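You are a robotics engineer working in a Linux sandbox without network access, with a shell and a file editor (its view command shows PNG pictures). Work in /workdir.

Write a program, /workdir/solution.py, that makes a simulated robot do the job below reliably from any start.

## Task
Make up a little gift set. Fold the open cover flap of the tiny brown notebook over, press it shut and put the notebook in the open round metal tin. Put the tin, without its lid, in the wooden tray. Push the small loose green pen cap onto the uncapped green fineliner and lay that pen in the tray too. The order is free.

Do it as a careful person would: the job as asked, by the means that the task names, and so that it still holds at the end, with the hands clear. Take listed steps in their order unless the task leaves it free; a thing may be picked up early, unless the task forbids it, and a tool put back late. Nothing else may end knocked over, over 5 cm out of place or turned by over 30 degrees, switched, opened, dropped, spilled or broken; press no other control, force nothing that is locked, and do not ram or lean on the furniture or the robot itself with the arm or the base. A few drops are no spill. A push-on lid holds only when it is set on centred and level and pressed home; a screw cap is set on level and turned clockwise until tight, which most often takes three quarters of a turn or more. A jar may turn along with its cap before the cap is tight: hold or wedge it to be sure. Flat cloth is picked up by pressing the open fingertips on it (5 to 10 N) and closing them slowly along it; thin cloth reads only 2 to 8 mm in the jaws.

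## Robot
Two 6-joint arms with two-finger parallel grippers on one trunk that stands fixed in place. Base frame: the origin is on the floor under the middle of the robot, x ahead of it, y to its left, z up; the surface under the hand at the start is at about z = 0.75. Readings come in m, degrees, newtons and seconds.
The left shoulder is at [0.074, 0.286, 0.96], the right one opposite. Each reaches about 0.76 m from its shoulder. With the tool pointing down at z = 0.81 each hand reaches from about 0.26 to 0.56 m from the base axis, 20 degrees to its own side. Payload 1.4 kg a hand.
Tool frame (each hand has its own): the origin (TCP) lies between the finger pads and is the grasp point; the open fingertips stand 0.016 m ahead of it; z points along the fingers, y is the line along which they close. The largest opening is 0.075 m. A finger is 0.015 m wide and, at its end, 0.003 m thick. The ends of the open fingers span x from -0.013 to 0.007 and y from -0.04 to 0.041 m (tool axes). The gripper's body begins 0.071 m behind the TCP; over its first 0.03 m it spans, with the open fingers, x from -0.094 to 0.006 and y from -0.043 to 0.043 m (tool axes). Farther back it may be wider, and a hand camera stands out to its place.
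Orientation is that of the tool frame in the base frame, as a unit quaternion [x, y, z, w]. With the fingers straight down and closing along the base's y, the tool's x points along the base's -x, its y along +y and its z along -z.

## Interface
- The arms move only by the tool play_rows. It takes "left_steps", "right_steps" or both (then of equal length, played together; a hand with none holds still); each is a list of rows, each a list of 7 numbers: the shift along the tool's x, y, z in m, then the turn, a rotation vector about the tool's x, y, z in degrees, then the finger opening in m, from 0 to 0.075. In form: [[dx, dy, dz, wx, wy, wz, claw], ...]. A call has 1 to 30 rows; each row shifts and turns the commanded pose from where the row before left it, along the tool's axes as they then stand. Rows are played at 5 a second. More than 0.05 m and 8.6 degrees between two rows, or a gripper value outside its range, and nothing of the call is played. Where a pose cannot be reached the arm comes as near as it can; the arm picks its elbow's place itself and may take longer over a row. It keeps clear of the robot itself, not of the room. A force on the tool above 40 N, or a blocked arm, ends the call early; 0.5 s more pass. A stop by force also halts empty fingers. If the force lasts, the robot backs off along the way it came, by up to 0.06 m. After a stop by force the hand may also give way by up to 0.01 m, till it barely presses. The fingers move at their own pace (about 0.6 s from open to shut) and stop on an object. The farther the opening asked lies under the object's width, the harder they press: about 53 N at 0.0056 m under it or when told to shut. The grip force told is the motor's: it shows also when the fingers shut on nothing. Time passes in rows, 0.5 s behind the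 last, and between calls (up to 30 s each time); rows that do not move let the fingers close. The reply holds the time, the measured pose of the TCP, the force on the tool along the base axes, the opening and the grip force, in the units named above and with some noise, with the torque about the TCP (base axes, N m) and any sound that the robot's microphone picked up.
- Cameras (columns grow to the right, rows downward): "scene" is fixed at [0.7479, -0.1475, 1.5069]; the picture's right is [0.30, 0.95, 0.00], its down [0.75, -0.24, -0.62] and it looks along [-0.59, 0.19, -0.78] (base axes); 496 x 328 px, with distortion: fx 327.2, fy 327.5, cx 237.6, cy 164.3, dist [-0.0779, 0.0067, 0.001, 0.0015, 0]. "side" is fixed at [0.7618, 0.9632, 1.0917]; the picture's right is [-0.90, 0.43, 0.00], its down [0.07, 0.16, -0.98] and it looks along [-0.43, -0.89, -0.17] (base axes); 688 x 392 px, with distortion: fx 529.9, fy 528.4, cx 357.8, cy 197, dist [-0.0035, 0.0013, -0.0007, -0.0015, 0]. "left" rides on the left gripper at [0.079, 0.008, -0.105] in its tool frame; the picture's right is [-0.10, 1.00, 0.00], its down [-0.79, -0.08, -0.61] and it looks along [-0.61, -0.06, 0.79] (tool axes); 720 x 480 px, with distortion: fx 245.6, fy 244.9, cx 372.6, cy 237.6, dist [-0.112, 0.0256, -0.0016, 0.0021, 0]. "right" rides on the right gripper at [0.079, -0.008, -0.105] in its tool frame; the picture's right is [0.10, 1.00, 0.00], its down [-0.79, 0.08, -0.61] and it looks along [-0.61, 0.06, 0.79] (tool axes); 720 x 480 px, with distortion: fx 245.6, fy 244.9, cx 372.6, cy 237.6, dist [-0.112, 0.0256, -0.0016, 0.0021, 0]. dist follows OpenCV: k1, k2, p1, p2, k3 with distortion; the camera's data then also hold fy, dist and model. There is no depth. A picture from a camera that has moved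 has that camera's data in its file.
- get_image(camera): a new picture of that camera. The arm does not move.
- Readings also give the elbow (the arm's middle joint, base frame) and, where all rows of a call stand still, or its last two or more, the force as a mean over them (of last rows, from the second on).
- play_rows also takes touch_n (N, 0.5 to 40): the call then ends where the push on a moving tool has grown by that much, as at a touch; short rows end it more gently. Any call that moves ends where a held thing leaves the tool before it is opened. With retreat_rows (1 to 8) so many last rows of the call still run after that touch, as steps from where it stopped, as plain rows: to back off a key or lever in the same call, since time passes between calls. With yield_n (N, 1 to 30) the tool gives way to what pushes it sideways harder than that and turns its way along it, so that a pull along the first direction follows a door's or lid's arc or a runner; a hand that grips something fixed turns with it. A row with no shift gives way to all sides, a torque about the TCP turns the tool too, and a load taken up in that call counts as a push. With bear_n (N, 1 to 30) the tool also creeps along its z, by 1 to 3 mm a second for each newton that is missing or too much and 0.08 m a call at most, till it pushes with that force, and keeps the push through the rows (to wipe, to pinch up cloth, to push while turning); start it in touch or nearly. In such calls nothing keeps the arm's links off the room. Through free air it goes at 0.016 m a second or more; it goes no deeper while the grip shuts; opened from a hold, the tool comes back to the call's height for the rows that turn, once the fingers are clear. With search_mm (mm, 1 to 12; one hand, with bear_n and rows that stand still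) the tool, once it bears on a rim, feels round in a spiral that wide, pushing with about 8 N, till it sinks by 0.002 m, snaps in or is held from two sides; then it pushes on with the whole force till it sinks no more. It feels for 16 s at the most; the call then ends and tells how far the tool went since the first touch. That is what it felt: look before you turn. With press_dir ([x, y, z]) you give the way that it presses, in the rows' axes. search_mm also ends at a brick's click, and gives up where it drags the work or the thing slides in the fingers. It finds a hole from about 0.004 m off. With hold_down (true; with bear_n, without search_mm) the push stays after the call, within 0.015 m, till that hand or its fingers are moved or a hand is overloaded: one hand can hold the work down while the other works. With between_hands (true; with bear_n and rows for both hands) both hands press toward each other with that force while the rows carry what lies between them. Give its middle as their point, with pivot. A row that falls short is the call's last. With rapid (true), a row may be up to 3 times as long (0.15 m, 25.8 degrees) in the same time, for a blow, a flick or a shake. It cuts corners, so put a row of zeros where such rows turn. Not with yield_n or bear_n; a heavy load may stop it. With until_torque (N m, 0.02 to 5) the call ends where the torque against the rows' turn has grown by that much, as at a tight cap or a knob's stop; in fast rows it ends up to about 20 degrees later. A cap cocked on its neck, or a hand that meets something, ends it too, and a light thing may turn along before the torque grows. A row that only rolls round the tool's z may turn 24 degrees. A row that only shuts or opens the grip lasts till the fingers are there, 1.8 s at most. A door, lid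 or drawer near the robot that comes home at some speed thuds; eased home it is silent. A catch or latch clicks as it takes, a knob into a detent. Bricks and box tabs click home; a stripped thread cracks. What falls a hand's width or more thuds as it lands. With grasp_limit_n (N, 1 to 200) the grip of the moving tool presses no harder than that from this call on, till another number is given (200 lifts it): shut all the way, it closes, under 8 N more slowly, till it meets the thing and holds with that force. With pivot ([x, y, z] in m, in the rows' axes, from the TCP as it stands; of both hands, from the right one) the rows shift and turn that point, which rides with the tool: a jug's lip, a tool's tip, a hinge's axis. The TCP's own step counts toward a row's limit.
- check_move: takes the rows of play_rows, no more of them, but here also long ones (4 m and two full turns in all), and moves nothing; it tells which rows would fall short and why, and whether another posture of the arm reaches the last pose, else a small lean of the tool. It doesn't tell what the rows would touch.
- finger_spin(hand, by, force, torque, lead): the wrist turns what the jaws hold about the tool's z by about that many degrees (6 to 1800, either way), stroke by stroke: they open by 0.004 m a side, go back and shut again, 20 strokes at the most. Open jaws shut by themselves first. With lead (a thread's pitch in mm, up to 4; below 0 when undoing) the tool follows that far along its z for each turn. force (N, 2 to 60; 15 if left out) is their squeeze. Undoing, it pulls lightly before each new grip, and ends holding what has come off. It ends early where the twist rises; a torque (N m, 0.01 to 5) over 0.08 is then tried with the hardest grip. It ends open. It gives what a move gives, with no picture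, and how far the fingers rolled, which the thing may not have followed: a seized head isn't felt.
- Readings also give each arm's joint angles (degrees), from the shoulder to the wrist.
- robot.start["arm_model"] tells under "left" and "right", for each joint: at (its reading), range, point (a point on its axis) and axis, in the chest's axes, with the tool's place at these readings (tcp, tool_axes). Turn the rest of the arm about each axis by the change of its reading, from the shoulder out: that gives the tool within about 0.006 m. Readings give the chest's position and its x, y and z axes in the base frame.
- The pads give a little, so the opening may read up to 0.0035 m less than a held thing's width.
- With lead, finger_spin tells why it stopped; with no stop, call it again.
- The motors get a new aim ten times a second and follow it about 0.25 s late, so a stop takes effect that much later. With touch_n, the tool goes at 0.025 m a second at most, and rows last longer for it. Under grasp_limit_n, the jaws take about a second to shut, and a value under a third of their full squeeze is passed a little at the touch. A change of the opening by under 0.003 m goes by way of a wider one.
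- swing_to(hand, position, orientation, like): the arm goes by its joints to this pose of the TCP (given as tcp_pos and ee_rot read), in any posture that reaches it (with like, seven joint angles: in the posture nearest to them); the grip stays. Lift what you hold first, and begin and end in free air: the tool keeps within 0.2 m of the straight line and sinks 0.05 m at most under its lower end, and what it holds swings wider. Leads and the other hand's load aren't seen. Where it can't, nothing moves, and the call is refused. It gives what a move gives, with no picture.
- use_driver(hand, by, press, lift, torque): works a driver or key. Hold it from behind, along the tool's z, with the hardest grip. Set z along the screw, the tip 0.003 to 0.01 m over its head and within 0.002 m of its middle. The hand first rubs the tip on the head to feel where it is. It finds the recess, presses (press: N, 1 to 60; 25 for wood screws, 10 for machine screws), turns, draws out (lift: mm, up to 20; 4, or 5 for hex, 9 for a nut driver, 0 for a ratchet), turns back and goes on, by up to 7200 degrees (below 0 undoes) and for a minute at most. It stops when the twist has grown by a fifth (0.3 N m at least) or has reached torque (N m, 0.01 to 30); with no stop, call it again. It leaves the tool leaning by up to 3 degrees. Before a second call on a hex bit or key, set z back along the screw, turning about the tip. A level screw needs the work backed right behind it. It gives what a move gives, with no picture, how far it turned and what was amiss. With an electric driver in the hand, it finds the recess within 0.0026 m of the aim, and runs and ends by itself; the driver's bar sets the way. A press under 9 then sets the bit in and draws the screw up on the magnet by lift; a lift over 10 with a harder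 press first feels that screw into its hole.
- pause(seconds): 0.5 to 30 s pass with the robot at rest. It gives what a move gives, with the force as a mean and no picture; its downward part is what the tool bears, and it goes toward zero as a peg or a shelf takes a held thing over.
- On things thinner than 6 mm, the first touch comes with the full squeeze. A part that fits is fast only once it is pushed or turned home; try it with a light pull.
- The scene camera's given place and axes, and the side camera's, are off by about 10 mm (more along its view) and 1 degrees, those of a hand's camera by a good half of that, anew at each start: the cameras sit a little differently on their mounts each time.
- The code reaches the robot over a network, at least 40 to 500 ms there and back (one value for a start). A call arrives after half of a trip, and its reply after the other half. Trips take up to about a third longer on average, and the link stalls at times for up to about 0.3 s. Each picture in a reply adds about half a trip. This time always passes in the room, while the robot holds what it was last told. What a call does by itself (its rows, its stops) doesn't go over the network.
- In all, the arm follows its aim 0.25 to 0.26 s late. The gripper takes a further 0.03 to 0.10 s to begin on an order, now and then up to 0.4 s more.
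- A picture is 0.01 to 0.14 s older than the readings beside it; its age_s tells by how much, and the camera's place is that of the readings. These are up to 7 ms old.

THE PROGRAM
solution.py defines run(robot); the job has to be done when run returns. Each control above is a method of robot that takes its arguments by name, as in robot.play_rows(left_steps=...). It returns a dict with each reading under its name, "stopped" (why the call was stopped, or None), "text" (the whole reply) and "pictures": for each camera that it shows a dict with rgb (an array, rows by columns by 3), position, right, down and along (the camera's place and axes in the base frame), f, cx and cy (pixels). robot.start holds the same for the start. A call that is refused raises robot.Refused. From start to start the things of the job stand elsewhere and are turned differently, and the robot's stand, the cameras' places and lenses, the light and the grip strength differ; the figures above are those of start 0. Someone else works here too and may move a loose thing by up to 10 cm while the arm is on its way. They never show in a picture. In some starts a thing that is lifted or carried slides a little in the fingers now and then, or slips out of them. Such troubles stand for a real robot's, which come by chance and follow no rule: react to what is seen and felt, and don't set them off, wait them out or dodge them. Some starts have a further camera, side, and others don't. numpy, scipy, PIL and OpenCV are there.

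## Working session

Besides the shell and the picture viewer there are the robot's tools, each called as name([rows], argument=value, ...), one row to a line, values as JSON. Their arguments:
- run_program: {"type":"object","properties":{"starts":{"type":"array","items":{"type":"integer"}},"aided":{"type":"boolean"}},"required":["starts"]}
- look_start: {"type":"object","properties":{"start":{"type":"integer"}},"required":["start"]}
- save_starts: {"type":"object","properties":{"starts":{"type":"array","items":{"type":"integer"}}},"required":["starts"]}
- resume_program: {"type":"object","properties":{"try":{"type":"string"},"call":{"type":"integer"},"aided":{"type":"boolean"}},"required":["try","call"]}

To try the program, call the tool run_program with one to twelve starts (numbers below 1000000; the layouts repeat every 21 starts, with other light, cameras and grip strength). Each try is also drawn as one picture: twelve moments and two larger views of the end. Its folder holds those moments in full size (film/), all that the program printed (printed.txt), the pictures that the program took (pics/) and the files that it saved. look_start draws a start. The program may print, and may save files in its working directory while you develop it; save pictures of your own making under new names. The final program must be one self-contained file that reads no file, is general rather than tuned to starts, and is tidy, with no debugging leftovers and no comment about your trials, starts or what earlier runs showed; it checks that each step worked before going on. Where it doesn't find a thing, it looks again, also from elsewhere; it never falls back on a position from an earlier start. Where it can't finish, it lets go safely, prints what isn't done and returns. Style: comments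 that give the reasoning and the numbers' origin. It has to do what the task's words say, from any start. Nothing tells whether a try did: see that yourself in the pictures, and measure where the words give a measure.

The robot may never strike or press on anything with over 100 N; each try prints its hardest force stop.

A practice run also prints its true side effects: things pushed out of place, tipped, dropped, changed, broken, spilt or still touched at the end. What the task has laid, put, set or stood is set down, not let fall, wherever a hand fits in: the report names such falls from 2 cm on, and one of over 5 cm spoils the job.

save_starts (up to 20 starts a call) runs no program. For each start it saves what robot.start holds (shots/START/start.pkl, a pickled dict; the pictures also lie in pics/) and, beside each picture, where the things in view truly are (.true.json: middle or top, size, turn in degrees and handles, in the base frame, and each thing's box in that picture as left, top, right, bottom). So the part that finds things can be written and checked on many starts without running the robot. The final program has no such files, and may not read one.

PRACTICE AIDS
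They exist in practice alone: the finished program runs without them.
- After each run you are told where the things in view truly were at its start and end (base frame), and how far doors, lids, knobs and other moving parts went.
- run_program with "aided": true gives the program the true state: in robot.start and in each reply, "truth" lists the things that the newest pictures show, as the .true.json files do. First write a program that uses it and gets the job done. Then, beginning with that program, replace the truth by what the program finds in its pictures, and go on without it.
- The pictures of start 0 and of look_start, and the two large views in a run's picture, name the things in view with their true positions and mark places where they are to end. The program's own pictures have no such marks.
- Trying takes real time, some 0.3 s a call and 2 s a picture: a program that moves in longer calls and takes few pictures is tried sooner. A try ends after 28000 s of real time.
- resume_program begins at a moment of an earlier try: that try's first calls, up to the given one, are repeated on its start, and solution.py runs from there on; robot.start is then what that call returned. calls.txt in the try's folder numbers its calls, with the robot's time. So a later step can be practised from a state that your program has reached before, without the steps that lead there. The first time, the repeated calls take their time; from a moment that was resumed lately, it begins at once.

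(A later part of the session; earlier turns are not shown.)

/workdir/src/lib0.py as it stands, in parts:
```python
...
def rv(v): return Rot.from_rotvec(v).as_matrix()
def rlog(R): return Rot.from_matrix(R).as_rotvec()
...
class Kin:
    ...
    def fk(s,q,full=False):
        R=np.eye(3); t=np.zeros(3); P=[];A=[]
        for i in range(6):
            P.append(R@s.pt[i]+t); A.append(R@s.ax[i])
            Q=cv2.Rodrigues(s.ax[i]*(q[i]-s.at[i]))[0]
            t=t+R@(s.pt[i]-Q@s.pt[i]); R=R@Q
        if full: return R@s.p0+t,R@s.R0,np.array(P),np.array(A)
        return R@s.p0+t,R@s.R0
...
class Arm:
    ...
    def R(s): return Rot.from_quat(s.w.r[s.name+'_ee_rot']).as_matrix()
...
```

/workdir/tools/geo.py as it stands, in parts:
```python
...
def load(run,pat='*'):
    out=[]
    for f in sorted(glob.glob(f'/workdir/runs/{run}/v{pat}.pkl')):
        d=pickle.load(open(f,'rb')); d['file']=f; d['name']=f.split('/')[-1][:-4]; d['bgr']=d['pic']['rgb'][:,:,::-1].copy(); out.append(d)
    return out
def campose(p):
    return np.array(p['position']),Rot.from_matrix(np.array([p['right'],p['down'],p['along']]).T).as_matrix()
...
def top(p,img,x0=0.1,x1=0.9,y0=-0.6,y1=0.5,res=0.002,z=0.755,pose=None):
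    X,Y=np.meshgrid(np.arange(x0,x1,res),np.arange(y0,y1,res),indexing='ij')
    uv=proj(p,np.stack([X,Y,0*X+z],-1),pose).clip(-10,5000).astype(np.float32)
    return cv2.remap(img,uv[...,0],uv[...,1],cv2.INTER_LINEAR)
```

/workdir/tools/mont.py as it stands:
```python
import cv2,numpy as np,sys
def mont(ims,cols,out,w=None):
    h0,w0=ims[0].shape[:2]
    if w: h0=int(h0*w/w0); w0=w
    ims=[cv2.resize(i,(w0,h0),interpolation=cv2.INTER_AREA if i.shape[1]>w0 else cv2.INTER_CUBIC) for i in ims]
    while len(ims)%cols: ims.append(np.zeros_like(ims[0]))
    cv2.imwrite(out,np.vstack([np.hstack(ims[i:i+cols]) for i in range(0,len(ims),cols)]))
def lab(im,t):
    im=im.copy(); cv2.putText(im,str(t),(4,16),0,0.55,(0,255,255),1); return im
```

```bash
cd /workdir; cat > tools/fit1.py <<'E'
from geo import *
from scipy.optimize import least_squares
import scipy.sparse as sp
run=sys.argv[1]
D=[d for d in load(run) if d['cam']!='scene']; M=np.load(f'/workdir/v/M_{run}.npy')
st=pickle.load(open(f'/workdir/runs/{run}/start.pkl','rb'))
K={n:Kin(st['arm_model'][n],np.array([0,0,0.96])) for n in('left','right')}
I=M[:,0].astype(int);J=M[:,1].astype(int);A=M[:,2:5];B=M[:,5:8]
C0=np.array([campose(d['pic'])[0] for d in D]);R0=np.array([campose(d['pic'])[1] for d in D])
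Q=np.array([np.radians(d['r'][d['cam']+'_joint angles'])[[0,1,3,4,5,6]] for d in D])
FK=[K[d['cam']].fk(q,True) for d,q in zip(D,Q)]
TP=np.array([f[0] for f in FK]);TR=np.array([f[1] for f in FK]);JP=np.array([f[2] for f in FK]);JA=np.array([f[3] for f in FK])
arm=np.array([d['cam']=='right' for d in D]).astype(int)
def epi(C,R):
    a=np.einsum('nij,nj->ni',R[I],A);b=np.einsum('nij,nj->ni',R[J],B);t=C[J]-C[I]
    na=np.cross(t,a);nb=np.cross(t,b)
    return (na*b).sum(1)/np.sqrt((na*na).sum(1)+(nb*nb).sum(1))*1000
def model(x):
    x=x.reshape(2,-1)[arm]
    C=C0+np.einsum('nij,nj->ni',TR,x[:,6:9]*0.004); R=R0@rv(x[:,9:12]*0.01)
    dq=x[:,:6]*0.03
    for k,j in enumerate((1,2,3,4)):
        lever=(np.cross(JP[:,5]*0.7+TP*0.3-JP[:,j],[0,0,-1])*JA[:,j]).sum(1)
        dq[:,j]+=x[:,12+k]*lever*0.03
    dq+=x[:,16:22]*0.01*(Q-Q.mean(0))*USE
    for j in range(5,-1,-1):
        G=rv(JA[:,j]*dq[:,j:j+1]); C=JP[:,j]+np.einsum('nij,nj->ni',G,C-JP[:,j]); R=G@R
    return C,R
def rob(e,s): return np.sign(e)*np.sqrt(np.log1p((e/s)**2))
x=np.zeros(44)
for USE,s in((0,20),(0,5),(0,2),(1,2)):
    x=least_squares(lambda x:np.r_[rob(epi(*model(x)),s),x*2],x,max_nfev=25).x
    print(USE,s,np.median(np.abs(epi(*model(x)))))
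    if s==2:
      for a in x.reshape(2,-1): print(' dq',np.degrees(a[:6]*.03).round(2),'cam',(a[6:9]*4).round(1),np.degrees(a[9:12]*.01).round(2),'sag',(a[12:16]*.03).round(3),'gain%',a[16:].round(1))
C1,R1=model(x)
n=len(D)
def free(y):
    y=y.reshape(n,6); return C1+y[:,:3]*0.003,rv(y[:,3:]*0.01)@R1
S=sp.lil_matrix((len(I)+6*n,6*n))
for k in range(6): S[np.arange(len(I)),6*I+k]=1; S[np.arange(len(I)),6*J+k]=1
S[len(I)+np.arange(6*n),np.arange(6*n)]=1
y=least_squares(lambda y:np.r_[rob(epi(*free(y)),1.5),y*0.5],np.zeros(6*n),jac_sparsity=S,max_nfev=40).x
C2,R2=free(y); print('free',np.median(np.abs(epi(C2,R2))),'rms mm',(y.reshape(n,6)[:,:3]*3).std(0),'deg',np.degrees(y.reshape(n,6)[:,3:]*.01).std(0))
for a in(0,1):
    s=arm==a; dr=np.degrees(rlog(R2[s]@R0[s].transpose(0,2,1))); dt=np.einsum('nji,nj->ni',TR[s],dr)
    print('world rot',dr.mean(0),dr.std(0),'tool rot',dt.mean(0),dt.std(0),'pos',1000*(C2-C0)[s].mean(0),1000*(C2-C0)[s].std(0))
np.savez(f'/workdir/v/P_{run}.npz',C0=C0,R0=R0,C1=C1,R1=R1,C2=C2,R2=R2,Q=Q,TP=TP,TR=TR,JP=JP,JA=JA,arm=arm,cnt=np.bincount(np.r_[I,J],minlength=n))
E
cd tools; export OMP_NUM_THREADS=1; (python3 fit1.py 005_start16 > /tmp/a) & python3 fit1.py 005_start1; wait; cat /tmp/a;  python3 fit1.py 005_start7
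```

```text
0 20 1.7837706760960013
0 5 1.6278371149995117
0 2 1.5591500225503345
 dq [-1.86  0.6  -0.14  0.31  1.23  5.45] cam [ 8.8  3.8 -4.5] [-0.35  0.41 -0.54] sag [0.016 0.005 0.092 0.104] gain% [-0. -0. -0.  0. -0.  0.]
 dq [ 1.18  0.29  0.35 -5.44 -1.69  0.85] cam [-2.3  0.8 -2.3] [ 0.05 -0.62 -0.16] sag [ 0.027 -0.024  0.012  0.169] gain% [0. 0. 0. 0. 0. 0.]
1 2 1.49684532250292
 dq [-1.92  1.7  -0.88  0.59  1.19  5.47] cam [ 8.   3.6 -2.2] [-0.4   0.38 -0.54] sag [-0.037  0.05   0.049  0.011] gain% [-0.4  0.3 -1.  -1.4 -1.2  0.1]
 dq [ 1.34  0.19  0.73 -5.48 -1.59  0.89] cam [-3.9  0.8 -1.6] [-0.03 -0.59 -0.18] sag [ 0.032 -0.039  0.006  0.005] gain% [-0.7 -1.2 -1.  -0.8 -1.5 -0.1]
free 0.7312022062481373 rms mm [0.6565 1.0753 0.8037] deg [0.1669 0.1155 0.1411]
world rot [0.9967 0.6915 8.0041] [0.984  0.9849 0.1702] tool rot [-1.2112  0.5327 -8.0252] [0.7485 0.8586 0.2293] pos [-4.1442  8.151  -1.4342] [5.6067 7.7461 3.0167]
world rot [ 3.2957 -2.9672  0.4928] [0.7414 0.8322 0.22  ] tool rot [-1.1014 -3.3738 -0.2185] [2.4827 1.3566 0.7423] pos [ 8.595  18.6208 -8.9468] [4.1714 2.947  3.4392]
0 20 1.656120122438963
0 5 1.4198725694026277
0 2 1.3431931783996491
 dq [ 0.47 -0.42  0.14 -1.28 -1.83 -0.98] cam [ 2.2  1.4 -4.5] [-0.4   0.01  0.11] sag [ 0.033 -0.014  0.078  0.168] gain% [ 0. -0.  0. -0.  0. -0.]
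 dq [-1.42 -0.94  1.61 -0.07 -1.58 -1.73] cam [  8.9  -1.4 -24.4] [-0.53  0.18 -0.12] sag [ 0.035 -0.048  0.07   0.178] gain% [0. 0. 0. 0. 0. 0.]
1 2 1.3021904769155193
 dq [ 0.43  0.56 -0.03 -1.08 -1.83 -0.93] cam [ 1.4  1.4 -3.3] [-0.47 -0.01  0.13] sag [-0.019  0.005  0.029  0.013] gain% [-0.3 -0.2 -1.4 -1.6 -1.4  0.1]
 dq [-1.25 -0.54  1.17  0.16 -1.51 -1.7 ] cam [  7.8  -1.3 -23.5] [-0.59  0.18 -0.14] sag [ 0.016 -0.022  0.026  0.036] gain% [-0.5 -0.2 -0.7 -0.9 -1.3 -0. ]
free 0.6546006171313963 rms mm [0.8155 0.7363 0.9087] deg [0.0949 0.1013 0.1221]
world rot [-2.0829 -0.236  -1.6085] [0.4074 0.5877 0.2955] tool rot [ 1.4833 -1.2657  1.4903] [0.6257 1.0621 0.1942] pos [ 0.5048 -2.0691  0.1828] [3.6245 1.5158 2.331 ]
world rot [0.7587 0.8675 0.8703] [0.5503 0.4403 0.2678] tool rot [-1.015   0.0974 -0.6997] [0.5869 0.8598 0.2021] pos [ -6.9914 -14.9909  19.4428] [6.4969 5.1594 2.7816]
0 20 1.6869141520271649
0 5 1.443995576780595
0 2 1.3483121688004935
 dq [ 2.42 -0.13  0.3  -6.29 -0.82 -0.74] cam [6.9 1.6 5.7] [-0.08  0.2   0.41] sag [0.026 0.029 0.003 0.189] gain% [-0.  0.  0. -0. -0. -0.]
 dq [-2.55 -0.04  1.39  0.4   0.62  2.23] cam [ 4.   1.6 -5.9] [ 0.33 -0.53 -0.14] sag [ 0.018 -0.042  0.097  0.173] gain% [0. 0. 0. 0. 0. 0.]
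1 2 1.3007652188724323
 dq [ 2.49 -0.31 -0.48 -5.21 -0.75 -0.77] cam [6.2 1.7 9.2] [-0.16  0.22  0.31] sag [ 0.025  0.037 -0.054 -0.006] gain% [-0.1 -0.2 -0.5 -1.5 -2.1  0.1]
 dq [-2.5  -0.07  0.98  0.77  0.67  2.27] cam [ 2.9  1.6 -4.9] [ 0.3  -0.51 -0.16] sag [ 0.011 -0.019  0.074  0.034] gain% [-0.3  0.2 -0.2 -0.3 -1.3  0. ]
free 0.6104649989793887 rms mm [2.0662 1.097  2.3694] deg [0.5931 0.6026 0.156 ]
world rot [-3.1307 -4.0517 -3.3294] [1.3675 1.2601 0.1603] tool rot [ 0.2885 -4.1909  3.464 ] [2.8092 1.6079 0.8142] pos [  2.0841 -16.4507 -18.6494] [8.3966 4.1312 4.0678]
world rot [-1.4123  1.4633 -5.1302] [0.5133 0.6068 0.2225] tool rot [1.5659 1.6395 4.9183] [1.028  0.797  0.3381] pos [ -2.1124 -11.3385   1.5929] [7.0301 5.2864 1.9084]
```

```bash
cd /workdir; python3 - <<'E'
import sys; sys.path.insert(0,'tools')
from geo import *
ims=[]
for run in ('005_start16','005_start1','005_start7'):
    D=load(run)
    for cam in('left','right'):
        S=[d['bgr'] for d in D if d['cam']==cam and d['r'][cam+'_gripper_width']>0.07]
        ims.append(np.clip(np.median(S,0)*1.6,0,255).astype(np.uint8)[170:290,260:490])
mont(ims,2,'v/a.png',w=800)
D=load('005_start16')
ims=[]
for i in (13,25,49,61):
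    d=D[i]; g=np.log(cv2.cvtColor(d['bgr'],cv2.COLOR_BGR2GRAY).astype(np.float32)+5)
    t=top(d['pic'],g,0.25,0.55,-0.15,0.25,0.001)
    ims.append(np.clip(128+2500*(cv2.GaussianBlur(t,(0,0),1.5)-cv2.GaussianBlur(t,(0,0),6)),0,255).astype(np.uint8))
mont(ims,2,'v/b.png',w=600)
E
```

```text
(no output)
```

View /workdir/v/a.png

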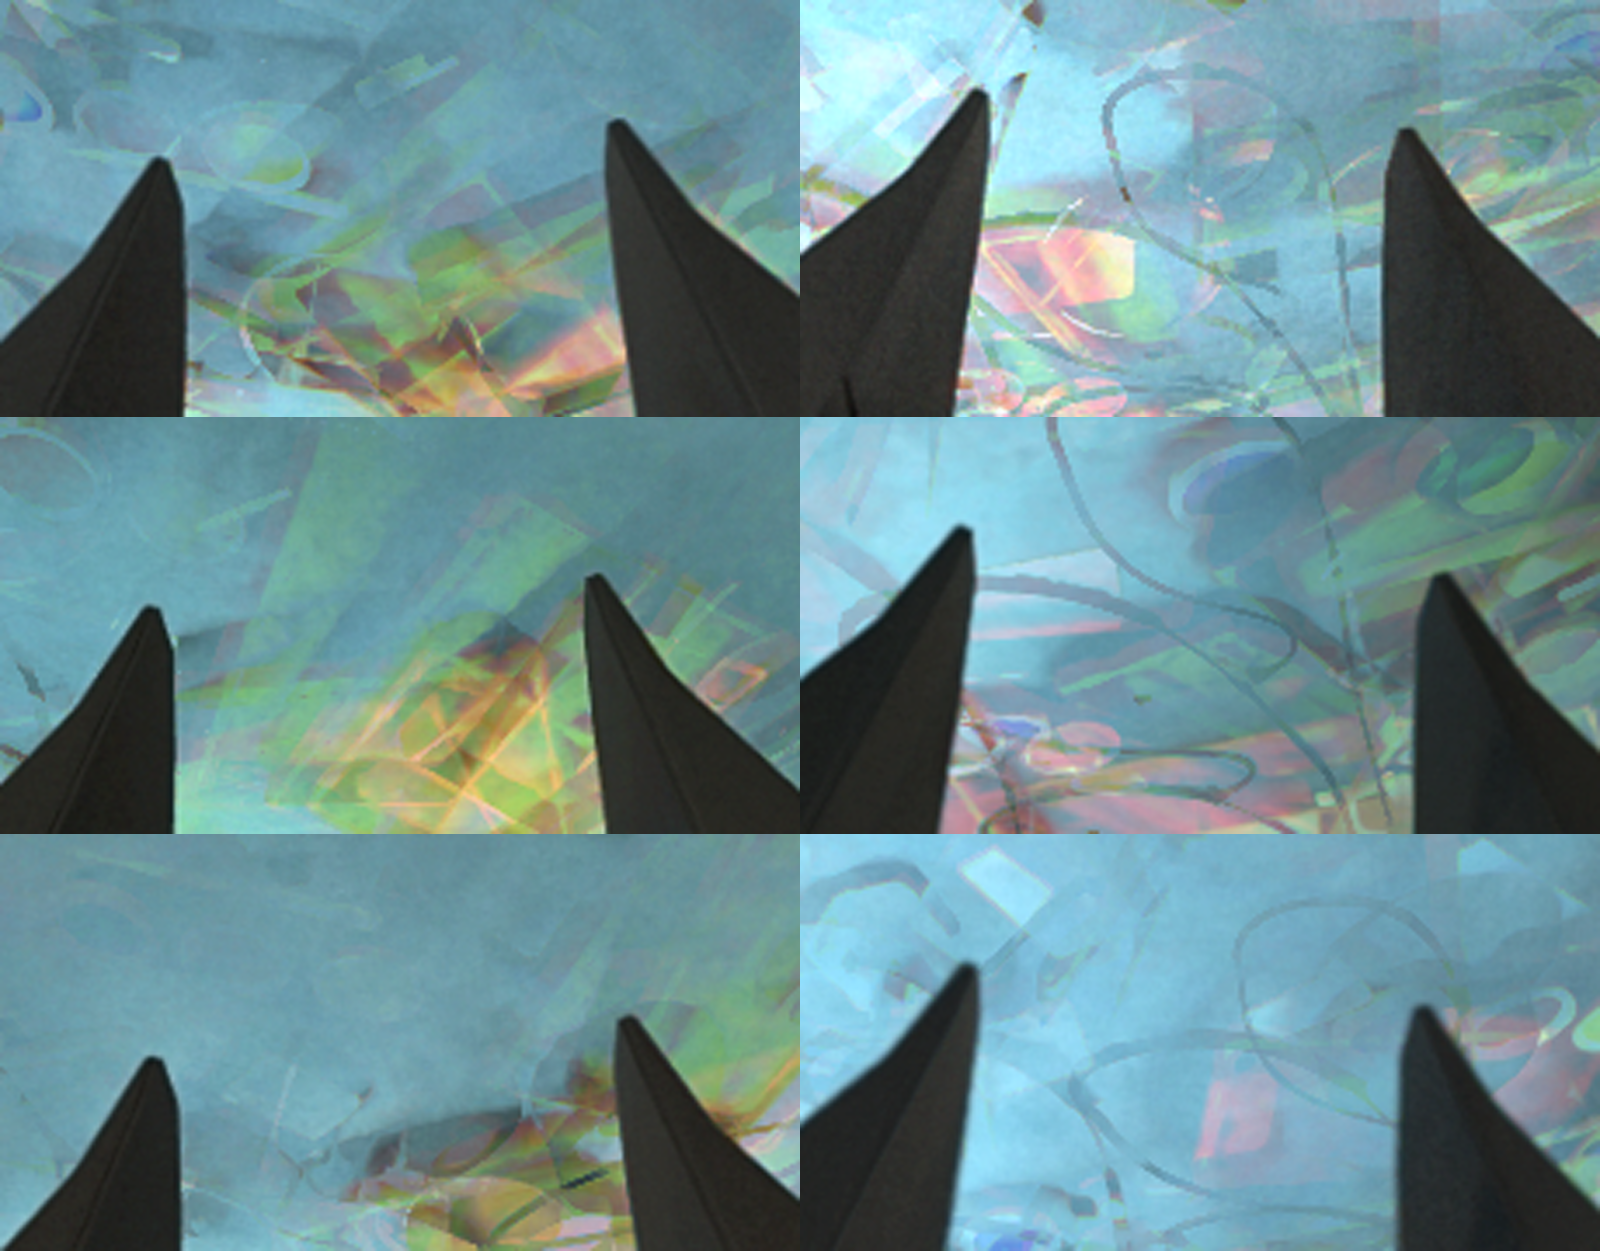

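View /workdir/v/b.png

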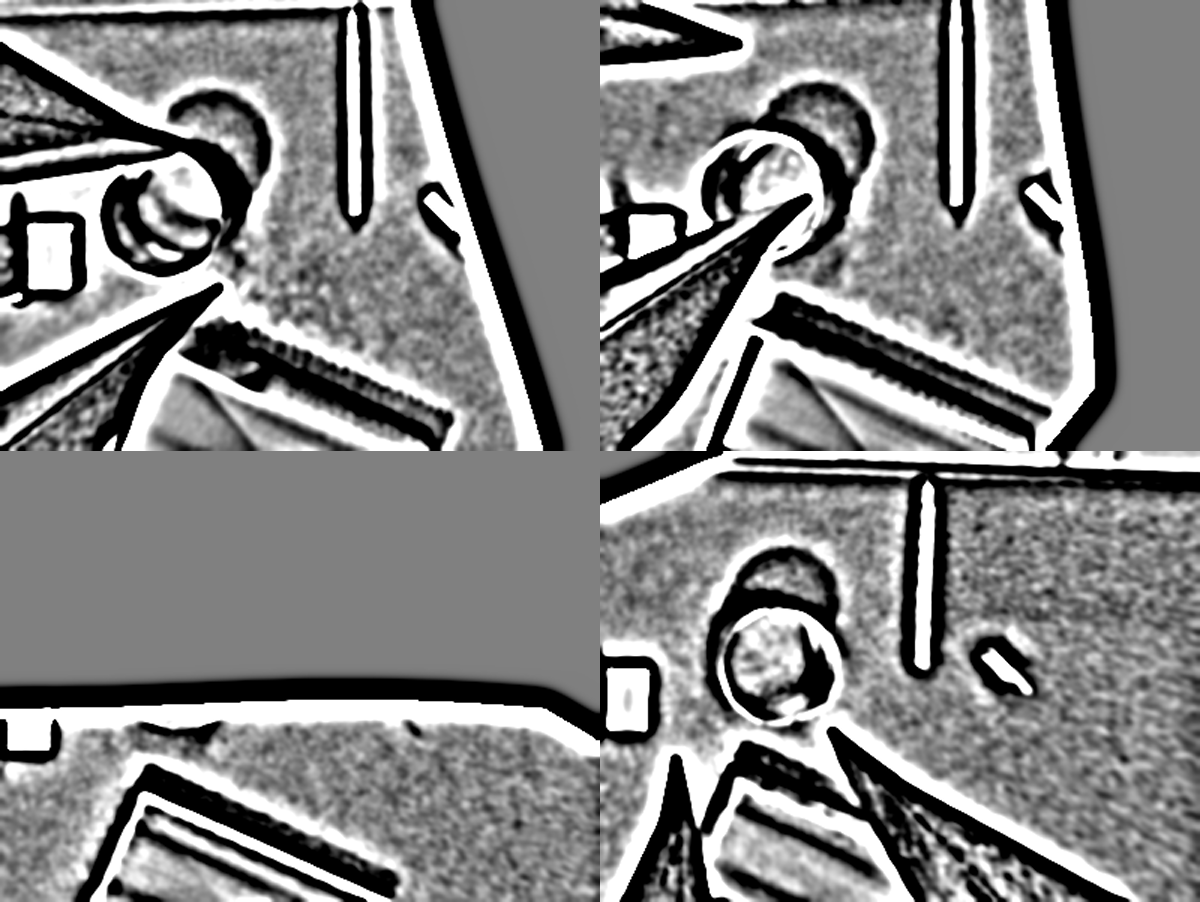

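```bash
cd /workdir; cat > tools/fit2.py <<'E'
from geo import *
from scipy.optimize import least_squares
import scipy.sparse as sp
run=sys.argv[1]
D=[d for d in load(run) if d['cam']!='scene']; M=np.load(f'/workdir/v/M_{run}.npy')
globals().update(np.load(f'/workdir/v/P_{run}.npz'))
I=M[:,0].astype(int);J=M[:,1].astype(int);A=M[:,2:5];B=M[:,5:8]
def epi(C,R):
    a=np.einsum('nij,nj->ni',R[I],A);b=np.einsum('nij,nj->ni',R[J],B);t=C[J]-C[I]
    na=np.cross(t,a);nb=np.cross(t,b)
    return (na*b).sum(1)/np.sqrt((na*na).sum(1)+(nb*nb).sum(1))*1000
SG=np.tanh(np.diff(Q,axis=0,prepend=Q[:1])/0.01)
def model(x):
    x=(x.reshape(2,-1)*USE)[arm]
    C=C0+np.einsum('nij,nj->ni',TR,x[:,6:9]*0.006); R=R0@rv(x[:,9:12]*0.01)
    dq=x[:,:6]*0.03
    for k,j in enumerate((1,2,3,4)):
        lever=(np.cross(JP[:,5]*0.7+TP*0.3-JP[:,j],[0,0,-1])*JA[:,j]).sum(1)
        dq[:,j]+=x[:,12+k]*lever*0.1+x[:,34+k]*0.003*np.tanh(lever/0.005)
    dq+=x[:,16:22]*0.01*(Q-Q.mean(0))+x[:,28:34]*SG*0.003
    for j in range(5,-1,-1):
        G=rv(JA[:,j]*dq[:,j:j+1]); C=JP[:,j]+np.einsum('nij,nj->ni',G,C-JP[:,j]); R=G@R
    G=rv(x[:,25:28]*[.01,.01,0]);C=JP[:,0]+np.einsum('nij,nj->ni',G,C-JP[:,0])+x[:,22:25]*0.01; R=G@R
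    return C,R
def rob(e,s): return np.sign(e)*np.sqrt(np.log1p((e/s)**2))
x=np.zeros(76)
for use,s in((0,20),(0,5),(0,2),(1,2),(2,2),(3,2)):
    USE=np.ones(38); USE[16:22]=use>2; USE[28:34]=use>0; USE[34:]=use>1
    r=least_squares(lambda x:np.r_[rob(epi(*model(x)),s),x*2],x,max_nfev=20);x=r.x
    print(use,s,np.median(np.abs(epi(*model(x)))).round(3),round(r.cost))
    if s==2:
      for a in x.reshape(2,-1): print(' dq',np.degrees(a[:6]*.03).round(1),'cam',(a[6:9]*6).round(1),np.degrees(a[9:12]*.01).round(1),'sag',(a[12:16]*.1).round(2),'base',(a[22:25]*10).round(1),np.degrees(a[25:27]*.01).round(1),*(('bl',np.degrees(a[28:]*.003).round(2)) if use else()),*(('gain%',a[16:22].round(1)) if use>2 else ()))
C,R=model(x); np.savez(f'/workdir/v/P2_{run}.npz',C=C,R=R)
E
cd tools; export OMP_NUM_THREADS=1; (python3 fit2.py 005_start16 > /tmp/a) & python3 fit2.py 005_start1; wait; cat /tmp/a;  python3 fit2.py 005_start7
```

```text
0 20 1.587 473
0 5 1.497 2286
0 2 1.487 6203
 dq [-1.1 -0.1  0.6  0.1  1.   5.5] cam [ 9.3  4.4 -2.7] [-0.3  0.3 -0.5] sag [ 0.02 -0.03  0.15  0.14] base [ 4.4 -0.2  0.4] [0.4 0.1]
 dq [ 0.3 -0.2  0.8 -5.4 -1.6  0.9] cam [-2.2  0.6 -1.6] [ 0.1 -0.6 -0.2] sag [ 0.03 -0.05  0.05  0.2 ] base [-4.4  0.2 -0.4] [-0.4 -0.1]
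1 2 1.112 4961
 dq [-1.1  0.7 -0.3  0.2  1.2  5.2] cam [ 9.3  3.8 -4.1] [-0.4  0.3 -0.7] sag [ 0.01 -0.01  0.12  0.09] base [ 4.5  0.3 -0. ] [0.4 0. ] bl [-0.13 -0.02 -0.02 -0.02 -0.07 -0.01  0.    0.    0.   -0.  ]
 dq [ 0.3  0.3  0.2 -5.4 -1.6  0.9] cam [-2.9  0.5 -1.4] [ 0.1 -0.5 -0.2] sag [ 0.02 -0.03  0.05  0.19] base [-4.5 -0.3  0. ] [-0.4 -0. ] bl [-0.1  -0.01 -0.02 -0.02 -0.02 -0.02  0.    0.    0.    0.  ]
2 2 1.09 4925
 dq [-1.1  0.7 -0.3  0.2  1.1  5.2] cam [ 9.3  3.8 -4.1] [-0.4  0.4 -0.7] sag [ 0.01 -0.01  0.1   0.1 ] base [ 4.6  0.4 -0.4] [0.3 0. ] bl [-0.13 -0.02 -0.01 -0.02 -0.08 -0.01  0.01 -0.    0.02 -0.02]
 dq [ 0.3  0.5 -0.  -5.5 -1.6  0.9] cam [-2.8  0.6 -1. ] [ 0.1 -0.5 -0.2] sag [ 0.02 -0.02  0.03  0.26] base [-4.6 -0.4  0.4] [-0.3 -0. ] bl [-0.1  -0.   -0.01 -0.01 -0.03 -0.02  0.01 -0.    0.04 -0.06]
3 2 1.063 4849
 dq [-1.2  1.3 -0.4  0.1  1.2  5.2] cam [ 9.5  3.8 -3.5] [-0.4  0.3 -0.7] sag [-0.02  0.02  0.13  0.08] base [5.  0.2 0.1] [0.3 0. ] bl [-0.13 -0.02 -0.02 -0.03 -0.08 -0.01  0.01 -0.    0.   -0.02] gain% [ 0.3  0.9  0.   0.1 -0.2  0.1]
 dq [ 0.4 -0.1  0.2 -5.2 -1.6  0.9] cam [-3.3  0.8 -0.7] [ 0.  -0.5 -0.2] sag [ 0.05 -0.05  0.    0.12] base [-5.  -0.2 -0.1] [-0.3 -0. ] bl [-0.1   0.   -0.   -0.01 -0.03 -0.01 -0.    0.    0.04 -0.07] gain% [-0.2 -1.1 -0.4 -0.5 -1.2 -0. ]
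0 20 1.396 574
0 5 1.316 2763
0 2 1.295 7583
 dq [-0.  -0.1  0.3 -1.3 -1.9 -1. ] cam [ 2.5  1.5 -3.9] [-0.3 -0.   0.1] sag [ 0.03 -0.04  0.12  0.2 ] base [-2.7  1.1 -0.8] [ 0.1 -0.1]
 dq [-0.9 -0.6  1.6 -0.2 -1.5 -1.6] cam [  9.4  -1.4 -23.4] [-0.5  0.2 -0.2] sag [ 0.03 -0.06  0.11  0.2 ] base [ 2.7 -1.1  0.8] [-0.1  0.1]
1 2 0.988 6002
 dq [-0.1  0.6 -0.3 -1.1 -1.9 -1.1] cam [ 2.1  1.3 -4.6] [-0.4 -0.   0. ] sag [ 0.01 -0.04  0.12  0.11] base [-2.5  1.6 -1.5] [ 0.1 -0.1] bl [-0.11 -0.02 -0.05 -0.04 -0.07 -0.03 -0.   -0.    0.    0.  ]
 dq [-0.8 -0.2  0.9 -0.1 -1.4 -1.8] cam [  9.   -1.1 -22.8] [-0.5  0.1 -0. ] sag [ 0.03 -0.04  0.1   0.22] base [ 2.5 -1.6  1.5] [-0.1  0.1] bl [-0.12 -0.03 -0.   -0.02 -0.01 -0.02  0.    0.    0.    0.  ]
2 2 0.971 5966
 dq [-0.1  0.6 -0.3 -1.1 -1.9 -1.1] cam [ 2.1  1.2 -4.7] [-0.4  0.  -0. ] sag [ 0.01 -0.04  0.11  0.11] base [-2.5  1.6 -1.8] [ 0.1 -0.1] bl [-0.11 -0.01 -0.04 -0.04 -0.07 -0.03  0.01 -0.    0.01  0.  ]
 dq [-0.9 -0.   0.7 -0.1 -1.4 -1.8] cam [  9.   -1.1 -22.6] [-0.5  0.2 -0.1] sag [ 0.02 -0.03  0.06  0.22] base [ 2.5 -1.6  1.8] [-0.1  0.1] bl [-0.12 -0.02  0.   -0.01 -0.01 -0.02 -0.    0.01  0.05 -0.01]
3 2 0.951 5926
 dq [-0.1  1.  -0.2 -1.4 -1.9 -1.1] cam [ 2.2  1.1 -4.8] [-0.4  0.  -0. ] sag [-0.   -0.03  0.14  0.09] base [-2.5  1.7 -1.2] [ 0.1 -0.1] bl [-0.1  -0.02 -0.05 -0.05 -0.08 -0.02  0.01 -0.    0.   -0.  ] gain% [-0.   0.2 -0.   0.2 -0.1  0.1]
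 dq [-0.8 -0.5  1.1 -0.1 -1.4 -1.8] cam [  8.9  -1.  -22.4] [-0.6  0.2 -0.1] sag [ 0.04 -0.06  0.08  0.17] base [ 2.5 -1.7  1.3] [-0.1  0.1] bl [-0.12 -0.02  0.   -0.01 -0.01 -0.02 -0.01  0.01  0.05 -0.02] gain% [ 0.1 -0.4 -0.1 -0.  -0.6  0.1]
0 20 1.49 591
0 5 1.332 2584
0 2 1.307 6510
 dq [ 1.1  0.3  0.1 -6.7 -0.8 -0.7] cam [7.3 1.6 7.9] [-0.   0.2  0.4] sag [0.02 0.05 0.01 0.24] base [-7.4  0.4  2.6] [0.  0.2]
 dq [-1.2 -0.1  1.6  0.5  0.6  2.3] cam [ 3.9  1.6 -5.1] [ 0.4 -0.6 -0.1] sag [ 0.02 -0.07  0.14  0.21] base [ 7.4 -0.4 -2.6] [-0.1 -0.2]
1 2 1.001 5452
 dq [ 1.   1.  -0.6 -6.1 -0.8 -0.8] cam [7.2 1.4 7.1] [-0.1  0.2  0.3] sag [0.01 0.04 0.03 0.17] base [-7.1  0.6  0.8] [0.  0.1] bl [-0.11  0.02  0.   -0.03 -0.07 -0.03  0.    0.   -0.   -0.  ]
 dq [-1.2  0.5  1.   0.6  0.6  2.4] cam [ 3.1  1.1 -4.8] [ 0.4 -0.4 -0.3] sag [ 0.02 -0.05  0.15  0.22] base [ 7.1 -0.6 -0.8] [-0.  -0.1] bl [-0.1  -0.03 -0.01 -0.01 -0.01 -0.04  0.    0.    0.    0.  ]
2 2 0.982 5396
 dq [ 1.   1.1 -0.6 -6.1 -0.8 -0.8] cam [7.3 1.4 7.1] [-0.1  0.2  0.3] sag [0.   0.04 0.04 0.19] base [-7.   0.6  0.4] [0.  0.1] bl [-0.11  0.02  0.01 -0.03 -0.07 -0.03  0.01 -0.01 -0.01 -0.01]
 dq [-1.2  0.7  0.6  0.5  0.7  2.4] cam [ 3.2  1.4 -4.4] [ 0.4 -0.4 -0.3] sag [ 0.01 -0.03  0.09  0.27] base [ 7.  -0.6 -0.4] [-0.  -0.1] bl [-0.1  -0.02 -0.   -0.01 -0.01 -0.04  0.01  0.01  0.08 -0.04]
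3 2 0.958 5318
 dq [ 1.   0.9 -1.1 -5.8 -0.7 -0.8] cam [7.  1.6 7.6] [-0.2  0.2  0.3] sag [ 0.01  0.05 -0.   -0.01] base [-7.2  1.  -0.1] [0.1 0.1] bl [-0.11  0.02 -0.   -0.03 -0.07 -0.02  0.01 -0.01 -0.02 -0.03] gain% [-0.1 -0.2 -0.2 -0.6 -1.7  0. ]
 dq [-1.2  0.5  0.7  0.6  0.7  2.4] cam [ 3.6  1.6 -3.8] [ 0.4 -0.4 -0.3] sag [ 0.03 -0.05  0.13  0.21] base [ 7.2 -1.   0.1] [-0.1 -0.1] bl [-0.1  -0.02 -0.01 -0.01 -0.02 -0.04  0.    0.01  0.08 -0.05] gain% [ 0.2  0.2  0.6  0.7 -0.5  0.2]
```

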